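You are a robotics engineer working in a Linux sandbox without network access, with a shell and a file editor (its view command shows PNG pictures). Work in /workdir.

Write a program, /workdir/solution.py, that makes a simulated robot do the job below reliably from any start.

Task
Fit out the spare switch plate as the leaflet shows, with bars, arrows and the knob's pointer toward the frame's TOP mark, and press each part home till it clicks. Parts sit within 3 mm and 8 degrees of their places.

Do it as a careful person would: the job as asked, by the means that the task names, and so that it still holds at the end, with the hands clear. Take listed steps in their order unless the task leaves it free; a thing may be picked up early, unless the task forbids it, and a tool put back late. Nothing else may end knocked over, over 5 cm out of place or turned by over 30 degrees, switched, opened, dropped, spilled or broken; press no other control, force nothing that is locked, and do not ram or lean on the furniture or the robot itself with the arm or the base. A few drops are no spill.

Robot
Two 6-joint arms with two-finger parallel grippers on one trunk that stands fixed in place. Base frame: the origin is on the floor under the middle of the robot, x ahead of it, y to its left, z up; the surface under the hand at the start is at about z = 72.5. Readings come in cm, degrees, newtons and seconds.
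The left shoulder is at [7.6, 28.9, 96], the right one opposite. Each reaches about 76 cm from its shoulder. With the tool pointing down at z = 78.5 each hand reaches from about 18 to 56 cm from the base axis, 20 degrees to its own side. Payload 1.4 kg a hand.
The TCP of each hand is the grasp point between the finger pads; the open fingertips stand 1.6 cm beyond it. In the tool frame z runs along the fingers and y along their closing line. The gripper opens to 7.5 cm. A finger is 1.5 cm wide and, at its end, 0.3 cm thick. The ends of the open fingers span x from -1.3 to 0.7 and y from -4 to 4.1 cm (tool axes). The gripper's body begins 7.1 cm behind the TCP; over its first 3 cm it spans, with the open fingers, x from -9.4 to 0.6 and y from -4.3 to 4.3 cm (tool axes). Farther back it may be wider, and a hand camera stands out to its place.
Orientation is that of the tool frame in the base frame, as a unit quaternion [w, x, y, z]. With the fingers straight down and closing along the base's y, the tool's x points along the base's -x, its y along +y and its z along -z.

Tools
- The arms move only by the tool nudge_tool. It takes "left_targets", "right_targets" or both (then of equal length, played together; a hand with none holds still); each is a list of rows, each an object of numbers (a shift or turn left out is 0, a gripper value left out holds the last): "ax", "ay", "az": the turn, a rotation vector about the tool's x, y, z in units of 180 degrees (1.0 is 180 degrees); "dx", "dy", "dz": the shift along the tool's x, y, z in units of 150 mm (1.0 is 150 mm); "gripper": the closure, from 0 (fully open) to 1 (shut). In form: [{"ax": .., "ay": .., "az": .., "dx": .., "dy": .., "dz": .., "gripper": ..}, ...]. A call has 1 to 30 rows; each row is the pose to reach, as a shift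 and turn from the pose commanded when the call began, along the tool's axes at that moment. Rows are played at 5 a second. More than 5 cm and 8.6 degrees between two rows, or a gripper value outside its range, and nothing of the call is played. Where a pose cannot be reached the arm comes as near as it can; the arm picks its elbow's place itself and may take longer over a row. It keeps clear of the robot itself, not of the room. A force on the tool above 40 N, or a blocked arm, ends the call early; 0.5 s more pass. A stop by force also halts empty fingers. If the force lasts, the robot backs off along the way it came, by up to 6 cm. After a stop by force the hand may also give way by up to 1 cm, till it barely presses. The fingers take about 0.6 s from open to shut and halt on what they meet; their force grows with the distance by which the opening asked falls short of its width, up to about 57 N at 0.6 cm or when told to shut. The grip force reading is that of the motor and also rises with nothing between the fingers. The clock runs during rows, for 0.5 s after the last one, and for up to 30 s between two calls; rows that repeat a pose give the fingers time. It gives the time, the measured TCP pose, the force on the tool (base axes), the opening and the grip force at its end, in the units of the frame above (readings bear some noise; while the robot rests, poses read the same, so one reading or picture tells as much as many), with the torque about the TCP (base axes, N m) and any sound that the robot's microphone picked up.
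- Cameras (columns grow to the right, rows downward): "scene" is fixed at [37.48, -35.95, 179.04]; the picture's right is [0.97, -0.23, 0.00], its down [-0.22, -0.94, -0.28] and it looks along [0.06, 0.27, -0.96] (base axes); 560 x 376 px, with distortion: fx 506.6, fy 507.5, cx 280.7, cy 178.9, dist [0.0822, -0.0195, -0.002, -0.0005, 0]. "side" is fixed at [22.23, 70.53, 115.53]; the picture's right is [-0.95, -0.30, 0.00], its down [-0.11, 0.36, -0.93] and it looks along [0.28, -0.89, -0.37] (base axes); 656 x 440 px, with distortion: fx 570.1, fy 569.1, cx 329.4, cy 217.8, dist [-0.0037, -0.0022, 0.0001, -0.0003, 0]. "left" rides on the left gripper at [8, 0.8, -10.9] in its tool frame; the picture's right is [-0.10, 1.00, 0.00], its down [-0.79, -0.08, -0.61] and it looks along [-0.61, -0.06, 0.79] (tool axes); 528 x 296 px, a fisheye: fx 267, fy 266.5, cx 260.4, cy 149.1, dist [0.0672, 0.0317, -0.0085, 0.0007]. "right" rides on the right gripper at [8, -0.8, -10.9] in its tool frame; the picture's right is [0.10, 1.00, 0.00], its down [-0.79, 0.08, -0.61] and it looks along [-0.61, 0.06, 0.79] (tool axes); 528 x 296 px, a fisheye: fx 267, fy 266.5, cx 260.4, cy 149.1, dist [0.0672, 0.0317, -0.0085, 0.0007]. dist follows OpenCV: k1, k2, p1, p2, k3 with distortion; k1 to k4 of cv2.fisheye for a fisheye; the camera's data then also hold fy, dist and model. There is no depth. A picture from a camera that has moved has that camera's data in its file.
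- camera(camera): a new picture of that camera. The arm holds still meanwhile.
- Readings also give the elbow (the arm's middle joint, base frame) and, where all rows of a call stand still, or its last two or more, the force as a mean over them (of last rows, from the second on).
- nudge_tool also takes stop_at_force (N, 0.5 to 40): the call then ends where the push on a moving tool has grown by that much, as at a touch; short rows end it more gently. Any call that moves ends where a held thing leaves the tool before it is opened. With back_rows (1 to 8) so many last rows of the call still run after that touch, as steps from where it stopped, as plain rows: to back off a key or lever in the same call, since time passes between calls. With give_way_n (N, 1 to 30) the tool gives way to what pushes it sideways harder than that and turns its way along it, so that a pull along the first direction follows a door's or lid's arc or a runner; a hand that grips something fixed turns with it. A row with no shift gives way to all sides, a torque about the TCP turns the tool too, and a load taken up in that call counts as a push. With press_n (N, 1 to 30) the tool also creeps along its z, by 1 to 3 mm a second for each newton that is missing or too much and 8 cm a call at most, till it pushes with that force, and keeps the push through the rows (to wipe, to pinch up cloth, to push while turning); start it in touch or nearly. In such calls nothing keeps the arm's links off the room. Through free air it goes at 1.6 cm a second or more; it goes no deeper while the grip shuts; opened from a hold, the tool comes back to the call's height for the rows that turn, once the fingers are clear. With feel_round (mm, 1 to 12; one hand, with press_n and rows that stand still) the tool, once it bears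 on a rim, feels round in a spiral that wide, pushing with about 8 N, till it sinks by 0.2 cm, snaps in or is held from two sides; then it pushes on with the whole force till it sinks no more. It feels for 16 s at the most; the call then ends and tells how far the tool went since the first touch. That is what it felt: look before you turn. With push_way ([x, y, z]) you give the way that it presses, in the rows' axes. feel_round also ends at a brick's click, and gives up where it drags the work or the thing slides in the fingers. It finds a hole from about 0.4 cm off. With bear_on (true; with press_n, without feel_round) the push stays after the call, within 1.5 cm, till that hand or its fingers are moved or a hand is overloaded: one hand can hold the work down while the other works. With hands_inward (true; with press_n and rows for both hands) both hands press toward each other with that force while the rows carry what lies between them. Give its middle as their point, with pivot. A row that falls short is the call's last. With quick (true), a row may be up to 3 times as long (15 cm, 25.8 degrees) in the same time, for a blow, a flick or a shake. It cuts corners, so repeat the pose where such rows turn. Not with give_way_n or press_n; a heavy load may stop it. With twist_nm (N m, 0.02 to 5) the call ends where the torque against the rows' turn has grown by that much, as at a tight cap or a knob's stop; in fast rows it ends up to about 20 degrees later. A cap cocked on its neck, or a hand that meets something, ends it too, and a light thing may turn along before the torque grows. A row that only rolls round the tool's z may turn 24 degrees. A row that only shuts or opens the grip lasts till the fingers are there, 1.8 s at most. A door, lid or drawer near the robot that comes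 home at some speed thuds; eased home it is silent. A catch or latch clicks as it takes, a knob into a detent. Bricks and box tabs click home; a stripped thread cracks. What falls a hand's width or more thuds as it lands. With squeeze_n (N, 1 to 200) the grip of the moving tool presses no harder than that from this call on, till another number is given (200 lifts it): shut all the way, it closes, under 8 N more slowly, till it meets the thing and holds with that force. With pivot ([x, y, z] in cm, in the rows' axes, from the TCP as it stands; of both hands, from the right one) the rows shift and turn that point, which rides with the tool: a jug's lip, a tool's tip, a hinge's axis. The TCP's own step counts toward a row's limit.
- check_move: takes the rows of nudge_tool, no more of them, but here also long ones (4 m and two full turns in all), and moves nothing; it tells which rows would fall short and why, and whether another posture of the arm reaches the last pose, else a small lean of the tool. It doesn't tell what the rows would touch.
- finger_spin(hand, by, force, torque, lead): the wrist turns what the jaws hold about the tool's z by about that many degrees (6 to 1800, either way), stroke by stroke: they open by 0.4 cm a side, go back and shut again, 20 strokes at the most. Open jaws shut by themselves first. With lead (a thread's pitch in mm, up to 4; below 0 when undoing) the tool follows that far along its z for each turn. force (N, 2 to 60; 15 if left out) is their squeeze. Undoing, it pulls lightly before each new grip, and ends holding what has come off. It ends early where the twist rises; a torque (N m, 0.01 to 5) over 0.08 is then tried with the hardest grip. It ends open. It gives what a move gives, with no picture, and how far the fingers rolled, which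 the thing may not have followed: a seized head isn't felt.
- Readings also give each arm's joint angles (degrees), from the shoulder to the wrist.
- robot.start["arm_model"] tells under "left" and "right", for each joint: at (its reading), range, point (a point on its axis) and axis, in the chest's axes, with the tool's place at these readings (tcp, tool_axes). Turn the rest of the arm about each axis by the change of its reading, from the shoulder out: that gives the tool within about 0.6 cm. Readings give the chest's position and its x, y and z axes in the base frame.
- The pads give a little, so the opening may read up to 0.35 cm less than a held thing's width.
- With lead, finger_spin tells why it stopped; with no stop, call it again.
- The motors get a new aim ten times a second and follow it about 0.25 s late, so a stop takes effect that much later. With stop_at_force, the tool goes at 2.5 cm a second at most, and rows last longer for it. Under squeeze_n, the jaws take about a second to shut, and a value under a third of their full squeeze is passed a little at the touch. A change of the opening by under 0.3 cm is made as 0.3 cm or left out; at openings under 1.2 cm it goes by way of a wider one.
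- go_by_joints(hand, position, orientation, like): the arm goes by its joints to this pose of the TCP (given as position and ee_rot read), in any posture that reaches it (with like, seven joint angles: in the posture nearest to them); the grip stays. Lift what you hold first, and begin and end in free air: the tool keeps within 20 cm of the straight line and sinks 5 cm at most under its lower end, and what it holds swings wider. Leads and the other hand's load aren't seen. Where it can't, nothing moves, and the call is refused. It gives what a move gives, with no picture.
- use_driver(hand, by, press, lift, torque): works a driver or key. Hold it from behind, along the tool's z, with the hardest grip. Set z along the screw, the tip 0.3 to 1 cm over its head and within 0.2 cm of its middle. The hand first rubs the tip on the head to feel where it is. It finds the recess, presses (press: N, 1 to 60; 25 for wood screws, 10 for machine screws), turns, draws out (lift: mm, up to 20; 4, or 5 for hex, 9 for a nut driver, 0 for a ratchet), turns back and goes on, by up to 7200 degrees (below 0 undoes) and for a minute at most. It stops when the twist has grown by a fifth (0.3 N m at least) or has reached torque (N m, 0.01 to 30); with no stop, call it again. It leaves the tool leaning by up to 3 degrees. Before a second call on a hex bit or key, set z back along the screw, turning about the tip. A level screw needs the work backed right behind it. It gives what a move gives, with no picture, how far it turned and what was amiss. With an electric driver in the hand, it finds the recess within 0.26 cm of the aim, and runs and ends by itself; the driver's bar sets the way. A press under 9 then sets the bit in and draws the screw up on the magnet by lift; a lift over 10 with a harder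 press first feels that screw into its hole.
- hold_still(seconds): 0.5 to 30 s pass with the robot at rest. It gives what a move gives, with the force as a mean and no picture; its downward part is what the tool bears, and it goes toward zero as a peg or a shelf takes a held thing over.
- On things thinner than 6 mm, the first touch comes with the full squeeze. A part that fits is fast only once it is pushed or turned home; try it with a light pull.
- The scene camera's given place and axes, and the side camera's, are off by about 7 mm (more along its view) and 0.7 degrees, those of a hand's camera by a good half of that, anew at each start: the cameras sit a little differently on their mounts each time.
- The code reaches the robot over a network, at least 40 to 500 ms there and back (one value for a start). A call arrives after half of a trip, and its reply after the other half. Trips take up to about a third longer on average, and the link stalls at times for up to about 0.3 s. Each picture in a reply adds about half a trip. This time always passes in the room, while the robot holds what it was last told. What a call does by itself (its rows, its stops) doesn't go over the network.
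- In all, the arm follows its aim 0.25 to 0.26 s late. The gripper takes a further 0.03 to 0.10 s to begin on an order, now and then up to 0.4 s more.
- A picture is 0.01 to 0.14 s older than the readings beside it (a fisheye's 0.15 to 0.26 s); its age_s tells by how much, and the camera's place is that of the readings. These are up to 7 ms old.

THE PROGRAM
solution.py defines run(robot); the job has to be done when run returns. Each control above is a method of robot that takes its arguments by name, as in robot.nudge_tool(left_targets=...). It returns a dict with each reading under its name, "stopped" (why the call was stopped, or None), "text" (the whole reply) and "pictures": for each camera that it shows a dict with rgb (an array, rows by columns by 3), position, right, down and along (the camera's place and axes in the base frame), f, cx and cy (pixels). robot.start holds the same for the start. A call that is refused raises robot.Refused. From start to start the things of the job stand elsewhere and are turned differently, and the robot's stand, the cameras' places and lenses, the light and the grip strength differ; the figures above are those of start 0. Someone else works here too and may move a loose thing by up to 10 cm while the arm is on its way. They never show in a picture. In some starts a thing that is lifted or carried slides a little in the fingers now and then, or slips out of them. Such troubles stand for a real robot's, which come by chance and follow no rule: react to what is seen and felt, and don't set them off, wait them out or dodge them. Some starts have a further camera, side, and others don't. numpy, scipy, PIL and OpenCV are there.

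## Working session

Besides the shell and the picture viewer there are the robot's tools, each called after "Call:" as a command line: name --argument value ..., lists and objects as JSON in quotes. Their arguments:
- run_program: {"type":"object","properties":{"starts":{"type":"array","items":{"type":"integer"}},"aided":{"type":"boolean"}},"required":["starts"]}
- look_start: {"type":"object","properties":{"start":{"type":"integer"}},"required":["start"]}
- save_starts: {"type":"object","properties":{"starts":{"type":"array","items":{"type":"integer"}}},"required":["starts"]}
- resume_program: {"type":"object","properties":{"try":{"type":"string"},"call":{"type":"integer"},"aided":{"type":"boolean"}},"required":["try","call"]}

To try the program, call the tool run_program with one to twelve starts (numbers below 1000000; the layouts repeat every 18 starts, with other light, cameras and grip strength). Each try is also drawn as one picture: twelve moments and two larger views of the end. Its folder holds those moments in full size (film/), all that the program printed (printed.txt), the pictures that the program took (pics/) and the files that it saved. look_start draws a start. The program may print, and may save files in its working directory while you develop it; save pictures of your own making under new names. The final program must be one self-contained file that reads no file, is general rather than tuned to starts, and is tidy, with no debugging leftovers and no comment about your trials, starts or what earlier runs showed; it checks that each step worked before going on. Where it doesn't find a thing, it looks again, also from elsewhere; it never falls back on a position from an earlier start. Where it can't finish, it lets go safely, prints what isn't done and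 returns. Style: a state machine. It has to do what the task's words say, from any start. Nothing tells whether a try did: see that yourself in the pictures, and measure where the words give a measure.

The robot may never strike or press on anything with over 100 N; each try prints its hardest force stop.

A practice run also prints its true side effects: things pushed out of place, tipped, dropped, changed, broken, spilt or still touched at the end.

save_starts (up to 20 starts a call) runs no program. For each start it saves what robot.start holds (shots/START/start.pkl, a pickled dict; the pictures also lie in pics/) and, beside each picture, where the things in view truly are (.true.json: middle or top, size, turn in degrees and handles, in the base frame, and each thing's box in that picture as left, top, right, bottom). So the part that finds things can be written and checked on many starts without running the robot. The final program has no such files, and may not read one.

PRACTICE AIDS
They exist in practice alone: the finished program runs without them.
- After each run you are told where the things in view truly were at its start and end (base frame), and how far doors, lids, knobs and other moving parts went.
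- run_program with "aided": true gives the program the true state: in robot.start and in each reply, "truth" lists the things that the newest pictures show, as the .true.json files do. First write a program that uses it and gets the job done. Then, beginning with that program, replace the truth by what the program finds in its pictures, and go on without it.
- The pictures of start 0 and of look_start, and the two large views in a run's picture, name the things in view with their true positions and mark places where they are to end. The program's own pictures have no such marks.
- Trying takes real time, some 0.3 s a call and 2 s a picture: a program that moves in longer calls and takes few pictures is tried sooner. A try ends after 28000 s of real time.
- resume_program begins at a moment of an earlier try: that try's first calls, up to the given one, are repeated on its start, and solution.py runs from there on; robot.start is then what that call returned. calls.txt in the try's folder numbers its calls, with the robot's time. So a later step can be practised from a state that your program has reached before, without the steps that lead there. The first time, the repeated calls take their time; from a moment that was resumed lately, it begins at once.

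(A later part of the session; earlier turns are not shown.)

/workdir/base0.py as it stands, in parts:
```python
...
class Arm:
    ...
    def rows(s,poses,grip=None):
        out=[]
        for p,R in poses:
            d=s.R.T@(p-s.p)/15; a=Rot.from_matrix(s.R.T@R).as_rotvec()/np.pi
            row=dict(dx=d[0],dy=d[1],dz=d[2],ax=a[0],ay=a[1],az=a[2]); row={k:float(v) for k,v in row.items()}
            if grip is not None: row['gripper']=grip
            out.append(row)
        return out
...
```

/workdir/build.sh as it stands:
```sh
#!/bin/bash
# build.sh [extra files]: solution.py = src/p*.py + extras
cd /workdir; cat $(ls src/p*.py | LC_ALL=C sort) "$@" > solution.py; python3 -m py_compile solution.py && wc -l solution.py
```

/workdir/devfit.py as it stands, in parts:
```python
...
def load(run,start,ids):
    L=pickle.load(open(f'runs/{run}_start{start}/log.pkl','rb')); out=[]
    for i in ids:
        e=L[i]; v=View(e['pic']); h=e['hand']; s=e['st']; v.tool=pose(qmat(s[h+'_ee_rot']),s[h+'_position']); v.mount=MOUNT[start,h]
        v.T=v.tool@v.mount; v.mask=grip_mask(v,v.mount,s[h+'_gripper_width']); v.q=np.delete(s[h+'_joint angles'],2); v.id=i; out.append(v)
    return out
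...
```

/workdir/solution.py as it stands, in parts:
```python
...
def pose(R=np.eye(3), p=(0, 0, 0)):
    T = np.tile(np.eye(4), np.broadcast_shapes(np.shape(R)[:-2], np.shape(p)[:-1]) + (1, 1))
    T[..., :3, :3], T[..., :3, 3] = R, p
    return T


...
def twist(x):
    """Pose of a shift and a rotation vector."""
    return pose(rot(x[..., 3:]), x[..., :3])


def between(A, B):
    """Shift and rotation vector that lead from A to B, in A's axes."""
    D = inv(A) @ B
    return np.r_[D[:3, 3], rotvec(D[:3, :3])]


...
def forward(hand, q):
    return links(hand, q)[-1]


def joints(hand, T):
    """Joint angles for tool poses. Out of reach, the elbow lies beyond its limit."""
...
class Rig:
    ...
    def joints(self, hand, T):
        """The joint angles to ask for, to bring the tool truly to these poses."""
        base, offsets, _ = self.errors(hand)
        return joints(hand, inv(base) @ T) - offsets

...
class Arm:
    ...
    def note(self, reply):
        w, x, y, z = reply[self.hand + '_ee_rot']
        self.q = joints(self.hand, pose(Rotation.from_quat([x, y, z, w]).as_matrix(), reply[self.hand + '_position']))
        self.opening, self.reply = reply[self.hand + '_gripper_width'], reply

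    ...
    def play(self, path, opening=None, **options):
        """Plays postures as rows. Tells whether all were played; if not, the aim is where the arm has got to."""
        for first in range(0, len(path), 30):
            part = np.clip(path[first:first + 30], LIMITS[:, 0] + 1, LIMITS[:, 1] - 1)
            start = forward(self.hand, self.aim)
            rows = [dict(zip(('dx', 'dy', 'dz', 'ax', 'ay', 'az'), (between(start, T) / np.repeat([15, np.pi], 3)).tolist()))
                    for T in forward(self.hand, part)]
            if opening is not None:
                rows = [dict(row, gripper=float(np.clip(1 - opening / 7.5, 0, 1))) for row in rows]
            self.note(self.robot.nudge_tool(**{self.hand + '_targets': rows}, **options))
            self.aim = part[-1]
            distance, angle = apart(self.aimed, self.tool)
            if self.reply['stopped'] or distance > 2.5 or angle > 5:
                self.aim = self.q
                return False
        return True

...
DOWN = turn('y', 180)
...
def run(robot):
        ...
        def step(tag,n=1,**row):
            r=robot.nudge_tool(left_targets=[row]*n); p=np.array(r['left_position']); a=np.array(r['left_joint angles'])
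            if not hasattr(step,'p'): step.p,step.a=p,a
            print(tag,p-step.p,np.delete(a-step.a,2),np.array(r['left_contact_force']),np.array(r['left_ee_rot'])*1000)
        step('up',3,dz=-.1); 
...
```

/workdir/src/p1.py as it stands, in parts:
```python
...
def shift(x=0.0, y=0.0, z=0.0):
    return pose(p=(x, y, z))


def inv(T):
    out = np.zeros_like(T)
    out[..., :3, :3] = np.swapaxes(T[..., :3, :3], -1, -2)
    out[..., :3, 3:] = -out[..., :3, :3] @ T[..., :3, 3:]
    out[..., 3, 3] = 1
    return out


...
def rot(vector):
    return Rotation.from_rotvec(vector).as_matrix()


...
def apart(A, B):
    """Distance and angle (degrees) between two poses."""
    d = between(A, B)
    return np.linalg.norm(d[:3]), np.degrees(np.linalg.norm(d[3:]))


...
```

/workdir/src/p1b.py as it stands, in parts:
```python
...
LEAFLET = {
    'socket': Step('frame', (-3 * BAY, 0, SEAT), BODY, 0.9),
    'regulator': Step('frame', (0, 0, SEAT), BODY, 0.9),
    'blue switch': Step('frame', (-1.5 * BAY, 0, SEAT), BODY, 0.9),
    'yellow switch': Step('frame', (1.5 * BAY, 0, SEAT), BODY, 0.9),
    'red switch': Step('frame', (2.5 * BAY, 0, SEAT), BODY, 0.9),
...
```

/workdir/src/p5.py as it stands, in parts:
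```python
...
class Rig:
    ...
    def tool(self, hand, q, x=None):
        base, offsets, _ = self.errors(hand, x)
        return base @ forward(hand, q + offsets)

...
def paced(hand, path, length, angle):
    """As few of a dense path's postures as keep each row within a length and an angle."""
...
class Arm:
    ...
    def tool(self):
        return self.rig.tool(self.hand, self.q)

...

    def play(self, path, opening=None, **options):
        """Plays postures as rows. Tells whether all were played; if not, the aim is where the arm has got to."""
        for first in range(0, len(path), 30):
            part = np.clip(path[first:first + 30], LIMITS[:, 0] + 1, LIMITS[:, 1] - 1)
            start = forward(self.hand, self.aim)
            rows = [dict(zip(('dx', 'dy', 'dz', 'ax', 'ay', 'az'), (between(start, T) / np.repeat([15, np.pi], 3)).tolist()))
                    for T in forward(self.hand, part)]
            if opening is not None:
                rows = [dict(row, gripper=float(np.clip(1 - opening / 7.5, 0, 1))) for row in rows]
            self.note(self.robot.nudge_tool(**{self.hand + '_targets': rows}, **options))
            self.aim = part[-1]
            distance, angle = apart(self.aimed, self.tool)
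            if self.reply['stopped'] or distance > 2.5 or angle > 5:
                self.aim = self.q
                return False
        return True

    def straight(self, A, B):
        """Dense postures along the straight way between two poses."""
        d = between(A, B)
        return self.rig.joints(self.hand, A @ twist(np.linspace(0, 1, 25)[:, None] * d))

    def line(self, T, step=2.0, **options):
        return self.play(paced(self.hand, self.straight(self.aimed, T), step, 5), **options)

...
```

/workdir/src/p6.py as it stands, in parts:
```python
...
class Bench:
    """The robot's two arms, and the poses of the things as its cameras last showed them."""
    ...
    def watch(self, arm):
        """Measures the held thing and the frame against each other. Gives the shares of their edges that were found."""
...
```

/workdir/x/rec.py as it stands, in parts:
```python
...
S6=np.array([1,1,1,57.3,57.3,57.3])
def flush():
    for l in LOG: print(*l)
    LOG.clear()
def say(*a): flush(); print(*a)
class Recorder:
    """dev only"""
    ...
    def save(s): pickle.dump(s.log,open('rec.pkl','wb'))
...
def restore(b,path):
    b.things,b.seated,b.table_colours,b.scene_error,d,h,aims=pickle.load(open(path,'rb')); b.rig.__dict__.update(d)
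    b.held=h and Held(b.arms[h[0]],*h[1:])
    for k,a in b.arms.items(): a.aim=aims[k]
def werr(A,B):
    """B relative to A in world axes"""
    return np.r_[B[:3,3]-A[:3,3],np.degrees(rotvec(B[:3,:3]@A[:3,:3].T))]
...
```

```bash
cd /workdir; cat > ks.py <<'EOF'
import pickle,sys,numpy as np
from solution import *
np.set_printoptions(precision=2,suppress=True,linewidth=200)
def jac(hand,q):
    T=forward(hand,q); J=[]
    for e in np.eye(6):
        d=between(T,forward(hand,q+e*1e-3))/np.radians(1e-3); J.append(np.r_[T[:3,:3]@d[:3]/100,T[:3,:3]@d[3:]])
    return np.array(J).T
def tcp(r,h):
    w,x,y,z=r[h+'_ee_rot']; return pose(Rotation.from_quat([x,y,z,w]).as_matrix(),r[h+'_position'])
log=pickle.load(open('runs/009_start0/rec.pkl','rb'))
cmd={'left':pose(DOWN[:3,:3],(32.27,8.82,95.56)),'right':pose(DOWN[:3,:3],(28.98,-56.32,95.48))}
data={'left':[],'right':[]}
for n,kw,r in log:
    if n!='nudge_tool': continue
    for h in cmd:
        if h+'_targets' in kw:
            row=kw[h+'_targets'][-1]; cmd[h]=cmd[h]@twist(np.array([row[k] for k in('dx','dy','dz','ax','ay','az')])*np.repeat([15,np.pi],3))
            q=joints(h,tcp(r,h)); lag=joints(h,cmd[h])-q; tau=-jac(h,q).T@np.r_[r[h+'_contact_force'],r[h+'_ft_torque']]
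            data[h].append(np.r_[lag,tau]); 
            if h=='left': print(lag,tau)
EOF
python3 ks.py
```

```text
[ 0.14  0.2  -0.22  0.24 -0.29  0.03] [-0.47 -0.1  -0.03  0.05 -0.22 -0.02]
[ 0.16  0.21 -0.23  0.24 -0.29  0.05] [-0.42 -0.09 -0.13 -0.05 -0.2  -0.05]
[ 0.16  0.21 -0.25  0.26 -0.29  0.05] [-0.16  0.19  0.04 -0.13 -0.07 -0.03]
[-0.01 -0.26  0.33  0.04  0.1   0.04] [-0.1   0.09  0.45  0.27 -0.03  0.03]
[-0.04  0.96 -1.38  0.77 -0.21 -0.08] [-0.02 -0.35 -0.73 -0.56  0.02  0.09]
[-0.04  0.79 -0.67  0.51 -0.03 -0.29] [-0.08  0.03 -0.44 -0.54  0.02 -0.04]
[ 0.29  0.54 -0.21  0.29 -0.57 -0.01] [-0.07  0.04  0.01 -0.02 -0.07 -0.01]
[ 0.08 -0.25 -0.11  0.1  -0.23  0.21] [0.35 0.36 0.72 0.41 0.13 0.06]
[-0.09 -0.15 -0.    0.15  0.31 -0.4 ] [-0.05  0.19  0.38  0.13 -0.01 -0.01]
[ 0.08  0.94 -0.77  0.36 -0.12 -0.04] [0.03 0.25 0.32 0.16 0.01 0.03]
[ 0.17 -0.16  0.09  0.09 -0.08  0.06] [ 0.01  0.1   0.74  0.69 -0.02  0.1 ]
[ 0.13 -0.15 -0.03  0.35 -0.04 -0.08] [0.41 0.16 0.67 0.54 0.2  0.12]
[ 0.04  0.06 -0.07  0.17 -0.19 -0.14] [-0.04  0.08  0.24  0.18 -0.01  0.03]
[ 0.14  0.13  0.22 -0.08 -0.18 -0.  ] [-0.03  0.73  2.37  1.94  0.05  0.32]
[ 0.07  0.39 -0.19  0.32  0.04 -0.03] [ 0.12  0.19 -0.11 -0.22  0.08 -0.01]
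[-0.16  0.47  0.02  0.26  0.26 -0.22] [ 0.64 -1.08 -2.53 -1.87  0.29 -0.21]
[-0.04  0.25  0.   -0.    0.1  -0.16] [ 0.53 -0.78 -2.58 -2.1   0.14 -0.31]
[-0.03  0.09  0.06  0.16  0.02 -0.21] [-0.18 -0.05  0.29  0.31 -0.07  0.03]
[ 0.05  0.15 -0.06  0.26 -0.14  0.02] [-0.03  0.53  0.55  0.26  0.02  0.02]
[ 0.07 -0.34 -0.16  0.24 -0.06  0.05] [-0.69  0.01  1.95  1.98 -0.25  0.24]
[-0.25 -0.19  0.4  -0.12  0.13 -0.02] [ 0.05 -0.04 -0.16 -0.16  0.03  0.06]
[-0.01  0.14 -0.59  0.57 -0.02 -0.1 ] [ 0.63 -0.03  0.56  0.66  0.23 -0.11]
[ 0.1   0.07 -0.11  0.16 -0.1  -0.11] [-0.08 -0.62 -0.47 -0.17  0.02  0.01]
[ 0.05  0.13 -0.54  0.39 -0.07 -0.11] [-0.08 -0.84 -1.45 -1.12  0.02  0.22]
[ 0.16 -0.11 -0.23  0.25 -0.21  0.12] [ 0.17  0.15  0.36  0.32  0.03 -0.06]
[ 0.11 -0.2  -0.34  0.57 -0.22  0.06] [ 0.25  0.28  0.65  0.58  0.06 -0.07]
[-0.03 -0.35 -0.22  0.33  0.03  0.08] [-0.11 -0.9  -0.5  -0.02  0.    0.01]
[ 0.15  0.15 -0.67  0.7  -0.15 -0.07] [0.32 0.01 0.11 0.14 0.17 0.01]
[ 0.03 -0.25 -0.21  0.26  0.03  0.1 ] [-0.05  0.13  0.54  0.56 -0.02 -0.08]
[ 0.    0.21 -0.76  0.79 -0.2  -0.22] [ 0.02 -0.23  0.34  0.54 -0.01 -0.07]
[ 0.14 -0.05 -0.51  0.49 -0.24 -0.04] [-0.21  0.07  0.38  0.4  -0.07 -0.08]
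[ 0.18  0.05 -0.1   0.2  -0.14  0.06] [ 0.09  0.57  0.39  0.09  0.01 -0.  ]
[ 0.09  0.28 -0.22  0.06 -0.02 -0.03] [ 0.47  0.34  0.27  0.13  0.15 -0.  ]
[ 0.11  0.6   0.24 -0.7  -0.13 -0.  ] [ 0.41  1.14  0.95  0.42  0.06 -0.06]
[ 0.17  1.27  0.15 -1.05 -0.09  0.06] [ 0.15  2.97  3.56  2.3  -0.08 -0.37]
```

```bash
cd /workdir; python3 - <<'EOF'
import re
s=open('src/p5.py').read()
s=s.replace('''    def play(self, path, opening=None, **options):
        """Plays postures as rows. Tells whether all were played; if not, the aim is where the arm has got to."""''','''    def play(self, path, opening=None, lag=2.5, **options):
        """Plays postures as rows. Tells whether all were played; if not, the aim is where the arm has got to."""''')
s=s.replace('''            distance, angle = apart(self.aimed, self.tool)
            if self.reply['stopped'] or distance > 2.5 or angle > 5:''','''            if self.reply['stopped'] or apart(self.aimed, self.tool)[0] > lag:''')
open('src/p5.py','w').write(s)
EOF
cat > x/e7.py <<'EOF'
def info(arm,T,tag):
    say('  ',tag,'err',werr(T,arm.tool),'lag',arm.aim-arm.q,'F',arm.reply[arm.hand+'_contact_force'],arm.reply[arm.hand+'_ft_torque'],'w',arm.opening,arm.reply['stopped'],'t',arm.reply['t'])
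def chain(arm,poses,step):
    return np.vstack([paced(arm.hand,arm.straight(A,B),step,5) for A,B in zip([arm.aimed]+poses,poses)])
def run(robot):
    robot=Recorder(robot)
    try:
        b=Bench(robot); restore(b,'/workdir/runs/009_start0/state_hover.pkl'); arm=b.held.arm; name='regulator'; st=LEAFLET[name]
        D=b.things['frame']@shift(*st.place); rng=np.random.default_rng(1)
        for k in range(8):
            low=np.array([(1,1),(-1,1),(-1,-1),(1,-1)][k%4],float); err=rng.uniform(-.1,.1,2)
            tilt=pose(rot(np.radians(4.5)*np.r_[-low[1],low[0],0])); M=D@shift(z=st.depth)
            def at(s,z,t=True): return M@shift(*(err+s*low),z)@(tilt if t else np.eye(4))@inv(b.held.T)
            arm.line(at(-.3,1.2)); arm.play(arm.aim+arm.SHAKE); b.watch(arm); arm.aim=arm.q; say('TRY',k,low,err,'part',between(M,arm.tool@b.held.T)*S6)
            if k<4:
                for tag,T in (('down',at(-.3,-.6)),('slide',at(.9,-.7)),('in',at(.3,-1.9,False))):
                    arm.line(T,.3); say('   ',tag,between(M,arm.tool@b.held.T)*S6,arm.reply['left_contact_force'])
            else:
                arm.play(chain(arm,[at(-.3,-.6),at(.9,-.7),at(.3,-1.9,False)],.35)); say('   ','all',between(M,arm.tool@b.held.T)*S6,arm.reply['left_contact_force'],arm.reply['t'])
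            if k<7: arm.line(at(0,1,False),1.0)
        arm.line(at(0,-3.2,False)); info(arm,D@inv(b.held.T),'base'); q0=arm.aim
        for j,d in ((0,2),(0,-2),(1,2),(1,4),(2,3),(2,6),(3,4),(3,-4),(4,4),(4,-4),(5,4),(5,-4)):
            arm.play([q0,q0+d*np.eye(6)[j]/2]+[q0+d*np.eye(6)[j]]*3,lag=9); info(arm,D@inv(b.held.T),f'J{j+1} {d}')
            arm.play([q0+d*np.eye(6)[j]/2,q0],lag=9)
        say(arm.q)
    finally: flush(); robot.save()
EOF
./build.sh x/rec.py x/e7.py
```

```text
1389 solution.py
```

Call:
resume_program --try "009_start0" --call 63

```text
start 0: the program crashed; ended at 182 s after 32 calls; force stops 1, the hardest at 49 N; side effects: regulator module is still touched; picture: runs/013_start0/film.png
truly, at the start (base frame, cm): socket module middle [68.8, -11.0, 74.1], turned -146.0 degrees; fan regulator middle [50.2, 25.3, 74.5], turned 58.0 degrees; blank module middle [50.5, -18.2, 73.5], turned 106.0 degrees; blue switch module middle [31.9, -9.7, 73.5], turned 118.0 degrees; blue barred rocker middle [61.3, -34.3, 74.6], turned -75.0 degrees; yellow switch module middle [59.7, -16.2, 73.5], turned -145.0 degrees; yellow barred rocker middle [58.6, -24.2, 74.6], turned -75.0 degrees; red switch module middle [37.7, -25.4, 73.5], turned -12.0 degrees; red barred rocker middle [59.9, -29.3, 74.6], turned -75.0 degrees; regulator knob middle [39.6, -0.6, 73.2], turned -130.0 degrees; socket guard middle [47.3, -36.2, 73.6], turned -168.0 degrees; plate cover middle [63.3, 7.1, 75.7], turned -81.0 degrees; cover rest middle [63.3, 7.1, 73.9], turned -81.0 degrees; cream towel middle [61.4, -58.7, 74.3], its own corners [[50.8, -63.3, 73.0], [60.0, -66.4, 73.0], [73.3, -70.0, 72.9], [52.8, -59.1, 78.2]], 32% lying open
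truly, at the end (base frame, cm): socket module middle [68.8, -11.0, 74.1], turned -146.0 degrees; fan regulator middle [47.8, 8.0, 79.8], turned -90.0 degrees; blank module middle [50.5, -18.2, 73.5], turned 106.0 degrees; blue switch module middle [31.9, -9.7, 73.5], turned 118.0 degrees; blue barred rocker middle [61.3, -34.3, 74.6], turned -75.0 degrees; yellow switch module middle [59.7, -16.2, 73.5], turned -145.0 degrees; yellow barred rocker middle [58.6, -24.2, 74.6], turned -75.0 degrees; red switch module middle [37.7, -25.4, 73.5], turned -12.0 degrees; red barred rocker middle [59.9, -29.3, 74.6], turned -75.0 degrees; regulator knob middle [39.6, -0.6, 73.2], turned -130.0 degrees; socket guard middle [47.3, -36.2, 73.6], turned -168.0 degrees; plate cover middle [63.3, 7.1, 75.7], turned -81.0 degrees; cover rest middle [63.3, 7.1, 73.9], turned -81.0 degrees; rocker board middle [59.9, -29.3, 73.5], turned -75.0 degrees; switch plate leaflet middle [86.1, -6.1, 85.8], turned -82.0 degrees
watch True 0.88 184 [('frame', 0.93, 308)]
TRY 0 [1. 1.] [0.   0.09] part [-0.22 -0.15  1.19 -4.72  4.    0.13]
    down [-0.21  0.06 -0.5  -4.4   4.    0.29] [10.6, -7.3, -1.5]
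    slide [-0.05  0.19 -1.29 -4.96  6.05  0.57] [-28.0, 17.8, 4.7]
    in [-1.21 -1.94 -2.79 -5.13  3.44  0.55] [9.1, -5.3, -3.8]
watch True 0.94 188 [('frame', 0.86, 264)]
TRY 1 [-1.  1.] [-0.07  0.09] part [ 0.39  0.    1.47 -3.51 -5.24 -0.64]
    down [ 0.28 -0.16 -0.06 -4.15 -4.58  0.16] [-5.7, 2.9, 1.2]
    slide [-0.18  0.15 -0.7  -5.47 -5.11  0.18] [-4.4, 0.2, 0.0]
    in [-0.1   0.13 -1.82 -0.58 -0.78  0.19] [2.5, -1.8, 1.5]
watch True 0.85 175 [('frame', 0.91, 231)]
TRY 2 [-1. -1.] [-0.04 -0.02] part [ 0.28  0.13  0.9   4.69 -4.31  0.39]
    down [ 0.39  0.39  0.04  4.93 -4.73  0.08] [1.0, -0.3, 1.2]
    slide [-0.12  0.13 -0.46  6.55 -5.72 -0.07] [2.6, -2.9, -0.6]
    in [-0.03  0.08 -1.54  0.7  -0.84 -0.09] [6.9, -3.8, -0.7]
watch True 0.9 188 [('frame', 0.97, 243)]
TRY 3 [ 1. -1.] [ 0.07 -0.02] part [-0.13  0.23  1.1   3.82  3.96 -0.24]
    down [-0.1   0.43  0.02  4.88  3.89 -0.09] [3.3, -1.4, 1.7]
    slide [ 0.29 -0.06 -0.39  5.8   4.99  0.2 ] [4.1, -1.5, 0.3]
    in [ 0.18 -0.04 -1.36  1.3   0.61  0.29] [-0.3, -0.6, 0.1]
watch True 0.92 187 [('frame', 0.9, 298)]
TRY 4 [1. 1.] [ 0.01 -0.09] part [-0.29 -0.31  1.24 -4.27  4.39  0.29]
Traceback (most recent call last):
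  File "solution.py", line 1382, in run
    arm.play(chain(arm,[at(-.3,-.6),at(.9,-.7),at(.3,-1.9,False)],.35)); say('   ','all',between(M,arm.tool@b.held.T)*S6,arm.reply['left_contact_force'],arm.reply['t'])
    ~~~~~~~~^^^^^^^^^^^^^^^^^^^^^^^^^^^^^^^^^^^^^^^^^^^^^^^^^^^^^^^^^^^
  File "solution.py", line 910, in play
    self.note(self.robot.nudge_tool(**{self.hand + '_targets': rows}, **options))
              ~~~~~~~~~~~~~~~~~~~~~^^^^^^^^^^^^^^^^^^^^^^^^^^^^^^^^^^^^^^^^^^^^^
  File "solution.py", line 1333, in call
    r=getattr(s.r,n)(**kw); s.n+=1; s.log.append((n,kw,{k:v for k,v in r.items() if k!='pictures'})); return r
Refused: row 12 steps farther than a row can; nothing moved
```

```bash
cd /workdir; grep -v '^watch' runs/013_start0/printed.txt | head -26
```

```text
TRY 0 [1. 1.] [0.   0.09] part [-0.22 -0.15  1.19 -4.72  4.    0.13]
    down [-0.21  0.06 -0.5  -4.4   4.    0.29] [10.6, -7.3, -1.5]
    slide [-0.05  0.19 -1.29 -4.96  6.05  0.57] [-28.0, 17.8, 4.7]
    in [-1.21 -1.94 -2.79 -5.13  3.44  0.55] [9.1, -5.3, -3.8]
TRY 1 [-1.  1.] [-0.07  0.09] part [ 0.39  0.    1.47 -3.51 -5.24 -0.64]
    down [ 0.28 -0.16 -0.06 -4.15 -4.58  0.16] [-5.7, 2.9, 1.2]
    slide [-0.18  0.15 -0.7  -5.47 -5.11  0.18] [-4.4, 0.2, 0.0]
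    in [-0.1   0.13 -1.82 -0.58 -0.78  0.19] [2.5, -1.8, 1.5]
TRY 2 [-1. -1.] [-0.04 -0.02] part [ 0.28  0.13  0.9   4.69 -4.31  0.39]
    down [ 0.39  0.39  0.04  4.93 -4.73  0.08] [1.0, -0.3, 1.2]
    slide [-0.12  0.13 -0.46  6.55 -5.72 -0.07] [2.6, -2.9, -0.6]
    in [-0.03  0.08 -1.54  0.7  -0.84 -0.09] [6.9, -3.8, -0.7]
TRY 3 [ 1. -1.] [ 0.07 -0.02] part [-0.13  0.23  1.1   3.82  3.96 -0.24]
    down [-0.1   0.43  0.02  4.88  3.89 -0.09] [3.3, -1.4, 1.7]
    slide [ 0.29 -0.06 -0.39  5.8   4.99  0.2 ] [4.1, -1.5, 0.3]
    in [ 0.18 -0.04 -1.36  1.3   0.61  0.29] [-0.3, -0.6, 0.1]
TRY 4 [1. 1.] [ 0.01 -0.09] part [-0.29 -0.31  1.24 -4.27  4.39  0.29]
Traceback (most recent call last):
  File "solution.py", line 1382, in run
    arm.play(chain(arm,[at(-.3,-.6),at(.9,-.7),at(.3,-1.9,False)],.35)); say('   ','all',between(M,arm.tool@b.held.T)*S6,arm.reply['left_contact_force'],arm.reply['t'])
    ~~~~~~~~^^^^^^^^^^^^^^^^^^^^^^^^^^^^^^^^^^^^^^^^^^^^^^^^^^^^^^^^^^^
  File "solution.py", line 910, in play
```

```bash
cd /workdir; python3 - <<'EOF'
import pickle,numpy as np
np.set_printoptions(precision=2,suppress=True,linewidth=200)
log=pickle.load(open('runs/013_start0/rec.pkl','rb'))
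for n,kw,r in log[:10]:
    if n!='nudge_tool': print(n); continue
    row=kw['left_targets'][-1]; print(len(kw['left_targets']),np.array(list(row.values()))*np.repeat([15,180],3),r['t'],r['left_position'],r['left_ee_rot'],r['left_contact_force'],r['left_ft_torque'],r['left_joint angles'],r['stopped'])
    if r['stopped']: print(r['text'][:900])
EOF
```

```text
2 [ 0.12  0.08 -0.67  4.3   4.23 -0.18] 134.7 [47.79, 7.15, 81.26] [-0.041, 0.705, 0.708, -0.012] [0.7, -0.9, -1.6] [0.0, 0.03, 0.02] [33.0, 69.5, 0.0, 34.7, 80.7, 89.6, -56.8] None
14 [0. 0. 0. 0. 0. 0.] 138.0 [47.83, 7.05, 81.28] [-0.04, 0.706, 0.707, -0.01] [0.9, 0.4, -0.2] [-0.01, 0.03, -0.03] [33.1, 69.7, 0.0, 34.4, 80.7, 89.8, -56.8] None
camera
6 [-0.05  0.08  1.8  -0.22  0.5   0.09] 140.0 [48.04, 7.03, 79.59] [-0.038, 0.705, 0.708, -0.008] [10.6, -7.3, -1.5] [-0.02, -0.01, 0.01] [33.0, 70.1, 0.0, 37.3, 77.0, 89.9, -56.8] None
5 [ 0.9  -2.02  4.63  8.19  5.44  0.05] 141.8 [48.17, 6.76, 78.76] [-0.054, 0.703, 0.71, 0.001] [-28.0, 17.8, 4.7] [-3.45, -4.52, -1.33] [33.6, 77.1, 0.0, 25.7, 83.3, 91.2, -55.7] stopped in row 5 (left hand): the force on the tool passed its limit at 49 N (the readings are from after the stop); the commanded pose is now the measured one
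t: 141.8
left_position: [48.17, 6.76, 78.76]
left_ee_rot: [-0.054, 0.703, 0.71, 0.001]
left_contact_force: [-28.0, 17.8, 4.7]
left_ft_torque: [-3.45, -4.52, -1.33]
left_gripper_width: 4.42
left_grip_force: 57.3
left_joint angles: [33.6, 77.1, 0.0, 25.7, 83.3, 91.2, -55.7]
left_elbow: [29.09, 14.6, 101.88]
right_position: [18.93, -50.31, 98.38]
right_ee_rot: [0.022, 0.484, 0.874, -0.013]
right_contact_force: [-0.7, 0.5, -0.3]
right_ft_torque: [-0.01, 0.0, -0.02]
right_gripper_width: 7.46
right_grip_force: 0.0
right_joint angles: [-57.6, -0.1, 0.0, 103.3, 73.7, 90.1, 0.4]
right_elbow: [7.1, -31.68, 122.39]
left joints allow a turn about the tool's z of: [60.0, 0.0]
chest position: [-0.08, 0.03, 95.98]
chest axes: [[1.0, 0.0, 0.0009], [0.0, 1.0, -0.0004], [-0.0009, 0.0004, 1.0]]
stops so far: 1, the hardest at 49 N
stopped in row 5 (left hand): the force on the tool passed its limit at 49 N
2 [-0.09  0.05  0.46 -4.94 -6.04  0.72] 142.7 [46.18, 8.02, 77.28] [-0.039, 0.703, 0.709, -0.016] [9.1, -5.3, -3.8] [0.12, 0.15, -0.06] [33.0, 64.0, 0.0, 54.7, 66.1, 89.1, -56.6] None
5 [-0.87  1.36 -4.07 -5.1  -3.45  0.66] 144.3 [49.64, 5.71, 82.52] [0.072, 0.709, 0.701, 0.001] [-2.2, 2.5, -1.6] [0.02, -0.01, 0.03] [32.9, 55.8, 0.0, 57.3, 58.7, 88.4, -57.7] None
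2 [ 1.48 -1.92  0.8   9.73 -0.26 -0.91] 145.2 [47.81, 7.02, 81.76] [0.016, 0.71, 0.702, -0.057] [-8.5, 4.9, -1.1] [0.08, -0.07, 0.05] [31.0, 59.7, 0.0, 51.3, 68.8, 83.1, -59.7] None
14 [0. 0. 0. 0. 0. 0.] 148.6 [48.0, 7.03, 81.63] [0.018, 0.711, 0.701, -0.059] [-1.4, 0.3, 0.0] [0.0, -0.02, -0.03] [30.8, 60.0, 0.0, 51.0, 68.7, 82.9, -60.0] None
camera
```

```bash
cd /workdir; sed -i 's/for k in range(8):/for k in range(3,8):/; s/\[(1,1),(-1,1),(-1,-1),(1,-1)\]\[k%4\]/[(-1,-1),(-1,1),(-1,-1),(1,-1)][k%4]/; s/if k<4:/if k<3:/' x/e7.py; ./build.sh x/rec.py x/e7.py
```

```text
1389 solution.py
```

Call:
resume_program --try "009_start0" --call 63

```text
start 0: the program ran to its end; ended at 211 s after 49 calls; force stops 0; side effects: regulator module is still touched; picture: runs/014_start0/film.png
truly, at the start (base frame, cm): socket module middle [68.8, -11.0, 74.1], turned -146.0 degrees; fan regulator middle [50.2, 25.3, 74.5], turned 58.0 degrees; blank module middle [50.5, -18.2, 73.5], turned 106.0 degrees; blue switch module middle [31.9, -9.7, 73.5], turned 118.0 degrees; blue barred rocker middle [61.3, -34.3, 74.6], turned -75.0 degrees; yellow switch module middle [59.7, -16.2, 73.5], turned -145.0 degrees; yellow barred rocker middle [58.6, -24.2, 74.6], turned -75.0 degrees; red switch module middle [37.7, -25.4, 73.5], turned -12.0 degrees; red barred rocker middle [59.9, -29.3, 74.6], turned -75.0 degrees; regulator knob middle [39.6, -0.6, 73.2], turned -130.0 degrees; socket guard middle [47.3, -36.2, 73.6], turned -168.0 degrees; plate cover middle [63.3, 7.1, 75.7], turned -81.0 degrees; cover rest middle [63.3, 7.1, 73.9], turned -81.0 degrees; cream towel middle [61.4, -58.7, 74.3], its own corners [[50.8, -63.3, 73.0], [60.0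, -66.4, 73.0], [73.3, -70.0, 72.9], [52.8, -59.1, 78.2]], 32% lying open
truly, at the end (base frame, cm): socket module middle [68.8, -11.0, 74.1], turned -146.0 degrees; fan regulator middle [48.0, 7.8, 76.7], turned -90.0 degrees; blank module middle [50.5, -18.2, 73.5], turned 106.0 degrees; blue switch module middle [31.9, -9.7, 73.5], turned 118.0 degrees; blue barred rocker middle [61.3, -34.3, 74.6], turned -75.0 degrees; yellow switch module middle [59.7, -16.2, 73.5], turned -145.0 degrees; yellow barred rocker middle [58.6, -24.2, 74.6], turned -75.0 degrees; red switch module middle [37.7, -25.4, 73.5], turned -12.0 degrees; red barred rocker middle [59.9, -29.3, 74.6], turned -75.0 degrees; regulator knob middle [39.6, -0.6, 73.2], turned -130.0 degrees; socket guard middle [47.3, -36.2, 73.6], turned -168.0 degrees; plate cover middle [63.3, 7.1, 75.7], turned -81.0 degrees; cover rest middle [63.3, 7.1, 73.9], turned -81.0 degrees; rocker board middle [59.9, -29.3, 73.5], turned -75.0 degrees; switch plate leaflet middle [86.1, -6.1, 85.8], turned -82.0 degrees
2] part [ 0.3  -0.3   0.99 -4.45 -4.76  0.05]
    all [-0.06  0.11 -1.82 -0.88 -0.63  0.01] [2.2, -1.6, -0.4] 160.5
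watch True 0.81 181 [('frame', 0.93, 218)]
TRY 6 [-1. -1.] [ 0.07 -0.02] part [ 0.41  0.31  1.48  4.53 -4.29 -0.14]
    all [ 0.01 -0.14 -1.66  0.3  -0.89  0.04] [-10.0, 5.6, 0.0] 170.0
watch True 0.93 183 [('frame', 0.98, 247)]
TRY 7 [ 1. -1.] [ 0.01 -0.09] part [-0.22  0.13  1.04  4.21  3.94  0.09]
    all [ 0.11 -0.05 -1.4   1.11  0.66  0.1 ] [0.3, 0.1, -1.4] 179.2
   base err [ 0.02 -0.07  0.43  0.57 -1.03  0.11] lag [ 0.33  1.33  0.22 -0.99 -1.03  0.44] F [-7.8, 4.8, 3.6] [0.01, 0.04, -0.02] w 4.39 None t 179.9
   J1 2 err [ 0.18  0.19  0.46 -0.99 -0.13  0.71] lag [ 1.33  1.49  0.26 -1.11  0.77  0.04] F [-0.3, -3.3, 4.1] [0.09, -0.17, -0.1] w 4.39 None t 181.5
   J1 -2 err [-0.19 -0.43  0.5   1.47 -1.44 -0.73] lag [-0.8   1.25  0.37 -1.23 -2.02  0.48] F [3.0, 0.1, 2.1] [-0.05, 0.12, 0.07] w 4.39 None t 184.0
   J2 2 err [-0.01 -0.04  0.34  0.64 -0.3   0.03] lag [ 0.21  2.62  1.39 -2.11 -0.7   0.25] F [-1.7, 0.3, 7.4] [-0.06, -0.09, -0.05] w 4.39 None t 186.5
   J2 4 err [-0.02 -0.04  0.21  0.72 -0.22  0.11] lag [ 0.22  4.37  1.54 -2.12 -0.72  0.34] F [-5.5, 1.7, 11.9] [-0.16, -0.23, -0.02] w 4.39 None t 189.0
   J3 3 err [-0.05  0.02  0.39 -0.01 -0.94 -0.04] lag [ 0.12  1.98  1.98 -0.16 -0.5   0.08] F [4.6, -3.7, 6.9] [0.05, 0.2, 0.06] w 4.39 None t 191.6
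   J3 6 err [-0.22  0.09  0.38 -0.33 -1.59 -0.04] lag [ 0.18  3.31  2.4   1.81 -0.59  0.14] F [7.8, -5.9, 9.0] [0.01, 0.44, 0.16] w 4.39 None t 194.1
   J4 4 err [-0.15  0.08  0.47  0.63  0.36 -0.21] lag [ 0.08  0.63  1.66  1.07 -0.34 -0.13] F [0.2, -1.6, 1.7] [-0.01, -0.09, 0.04] w 4.39 None t 196.8
   J4 -4 err [ 0.08 -0.08  0.46  0.24 -0.86  0.11] lag [ 0.17  1.28  0.44 -5.12 -0.67  0.29] F [0.3, 0.2, 4.6] [0.03, 0.25, 0.02] w 4.39 None t 199.4
   J5 4 err [ 0.08  0.07  0.49  1.46 -1.27  0.09] lag [ 0.46  1.07  0.71 -1.51  2.08  0.56] F [-3.2, 0.3, 2.5] [-0.13, 0.14, 0.07] w 4.39 None t 201.9
   J5 -4 err [-0.11 -0.27  0.45 -0.98  0.19  0.31] lag [-0.07  1.21  0.76 -1.6  -3.07  0.24] F [-3.1, 2.8, 2.3] [0.16, -0.15, -0.01] w 4.39 None t 204.4
   J6 4 err [ 0.07 -0.05  0.47  0.2  -0.2  -1.5 ] lag [ 0.11  1.02  0.99 -1.96 -0.29  2.61] F [0.1, -1.1, 3.2] [-0.01, -0.11, 0.4] w 4.39 None t 207.0
   J6 -4 err [ 0.01 -0.05  0.48  0.27 -0.87  1.41] lag [ 0.13  1.28  0.5  -1.18 -0.69 -2.45] F [3.8, -1.6, 4.6] [0.09, 0.47, -0.36] w 4.39 None t 209.5
[-32.96  60.36  58.91  58.79  -0.29  56.54]
```

```bash
cd /workdir; grep -v '^watch' runs/014_start0/printed.txt | head -14
```

```text
TRY 3 [ 1. -1.] [0.   0.09] part [-0.33  0.27  0.97  3.69  4.09 -0.02]
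    all [ 0.09  0.02 -1.3   0.68  0.56  0.16] [-0.4, -0.1, -0.3] 141.7
TRY 4 [-1. -1.] [-0.07  0.09] part [ 0.21  0.43  1.44  4.71 -4.14  0.01]
    all [-0.04  0.02 -1.6   0.57 -1.15  0.03] [-3.3, 2.6, -0.5] 151.1
TRY 5 [-1.  1.] [-0.04 -0.02] part [ 0.3  -0.3   0.99 -4.45 -4.76  0.05]
    all [-0.06  0.11 -1.82 -0.88 -0.63  0.01] [2.2, -1.6, -0.4] 160.5
TRY 6 [-1. -1.] [ 0.07 -0.02] part [ 0.41  0.31  1.48  4.53 -4.29 -0.14]
    all [ 0.01 -0.14 -1.66  0.3  -0.89  0.04] [-10.0, 5.6, 0.0] 170.0
TRY 7 [ 1. -1.] [ 0.01 -0.09] part [-0.22  0.13  1.04  4.21  3.94  0.09]
    all [ 0.11 -0.05 -1.4   1.11  0.66  0.1 ] [0.3, 0.1, -1.4] 179.2
   base err [ 0.02 -0.07  0.43  0.57 -1.03  0.11] lag [ 0.33  1.33  0.22 -0.99 -1.03  0.44] F [-7.8, 4.8, 3.6] [0.01, 0.04, -0.02] w 4.39 None t 179.9
   J1 2 err [ 0.18  0.19  0.46 -0.99 -0.13  0.71] lag [ 1.33  1.49  0.26 -1.11  0.77  0.04] F [-0.3, -3.3, 4.1] [0.09, -0.17, -0.1] w 4.39 None t 181.5
   J1 -2 err [-0.19 -0.43  0.5   1.47 -1.44 -0.73] lag [-0.8   1.25  0.37 -1.23 -2.02  0.48] F [3.0, 0.1, 2.1] [-0.05, 0.12, 0.07] w 4.39 None t 184.0
   J2 2 err [-0.01 -0.04  0.34  0.64 -0.3   0.03] lag [ 0.21  2.62  1.39 -2.11 -0.7   0.25] F [-1.7, 0.3, 7.4] [-0.06, -0.09, -0.05] w 4.39 None t 186.5
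```

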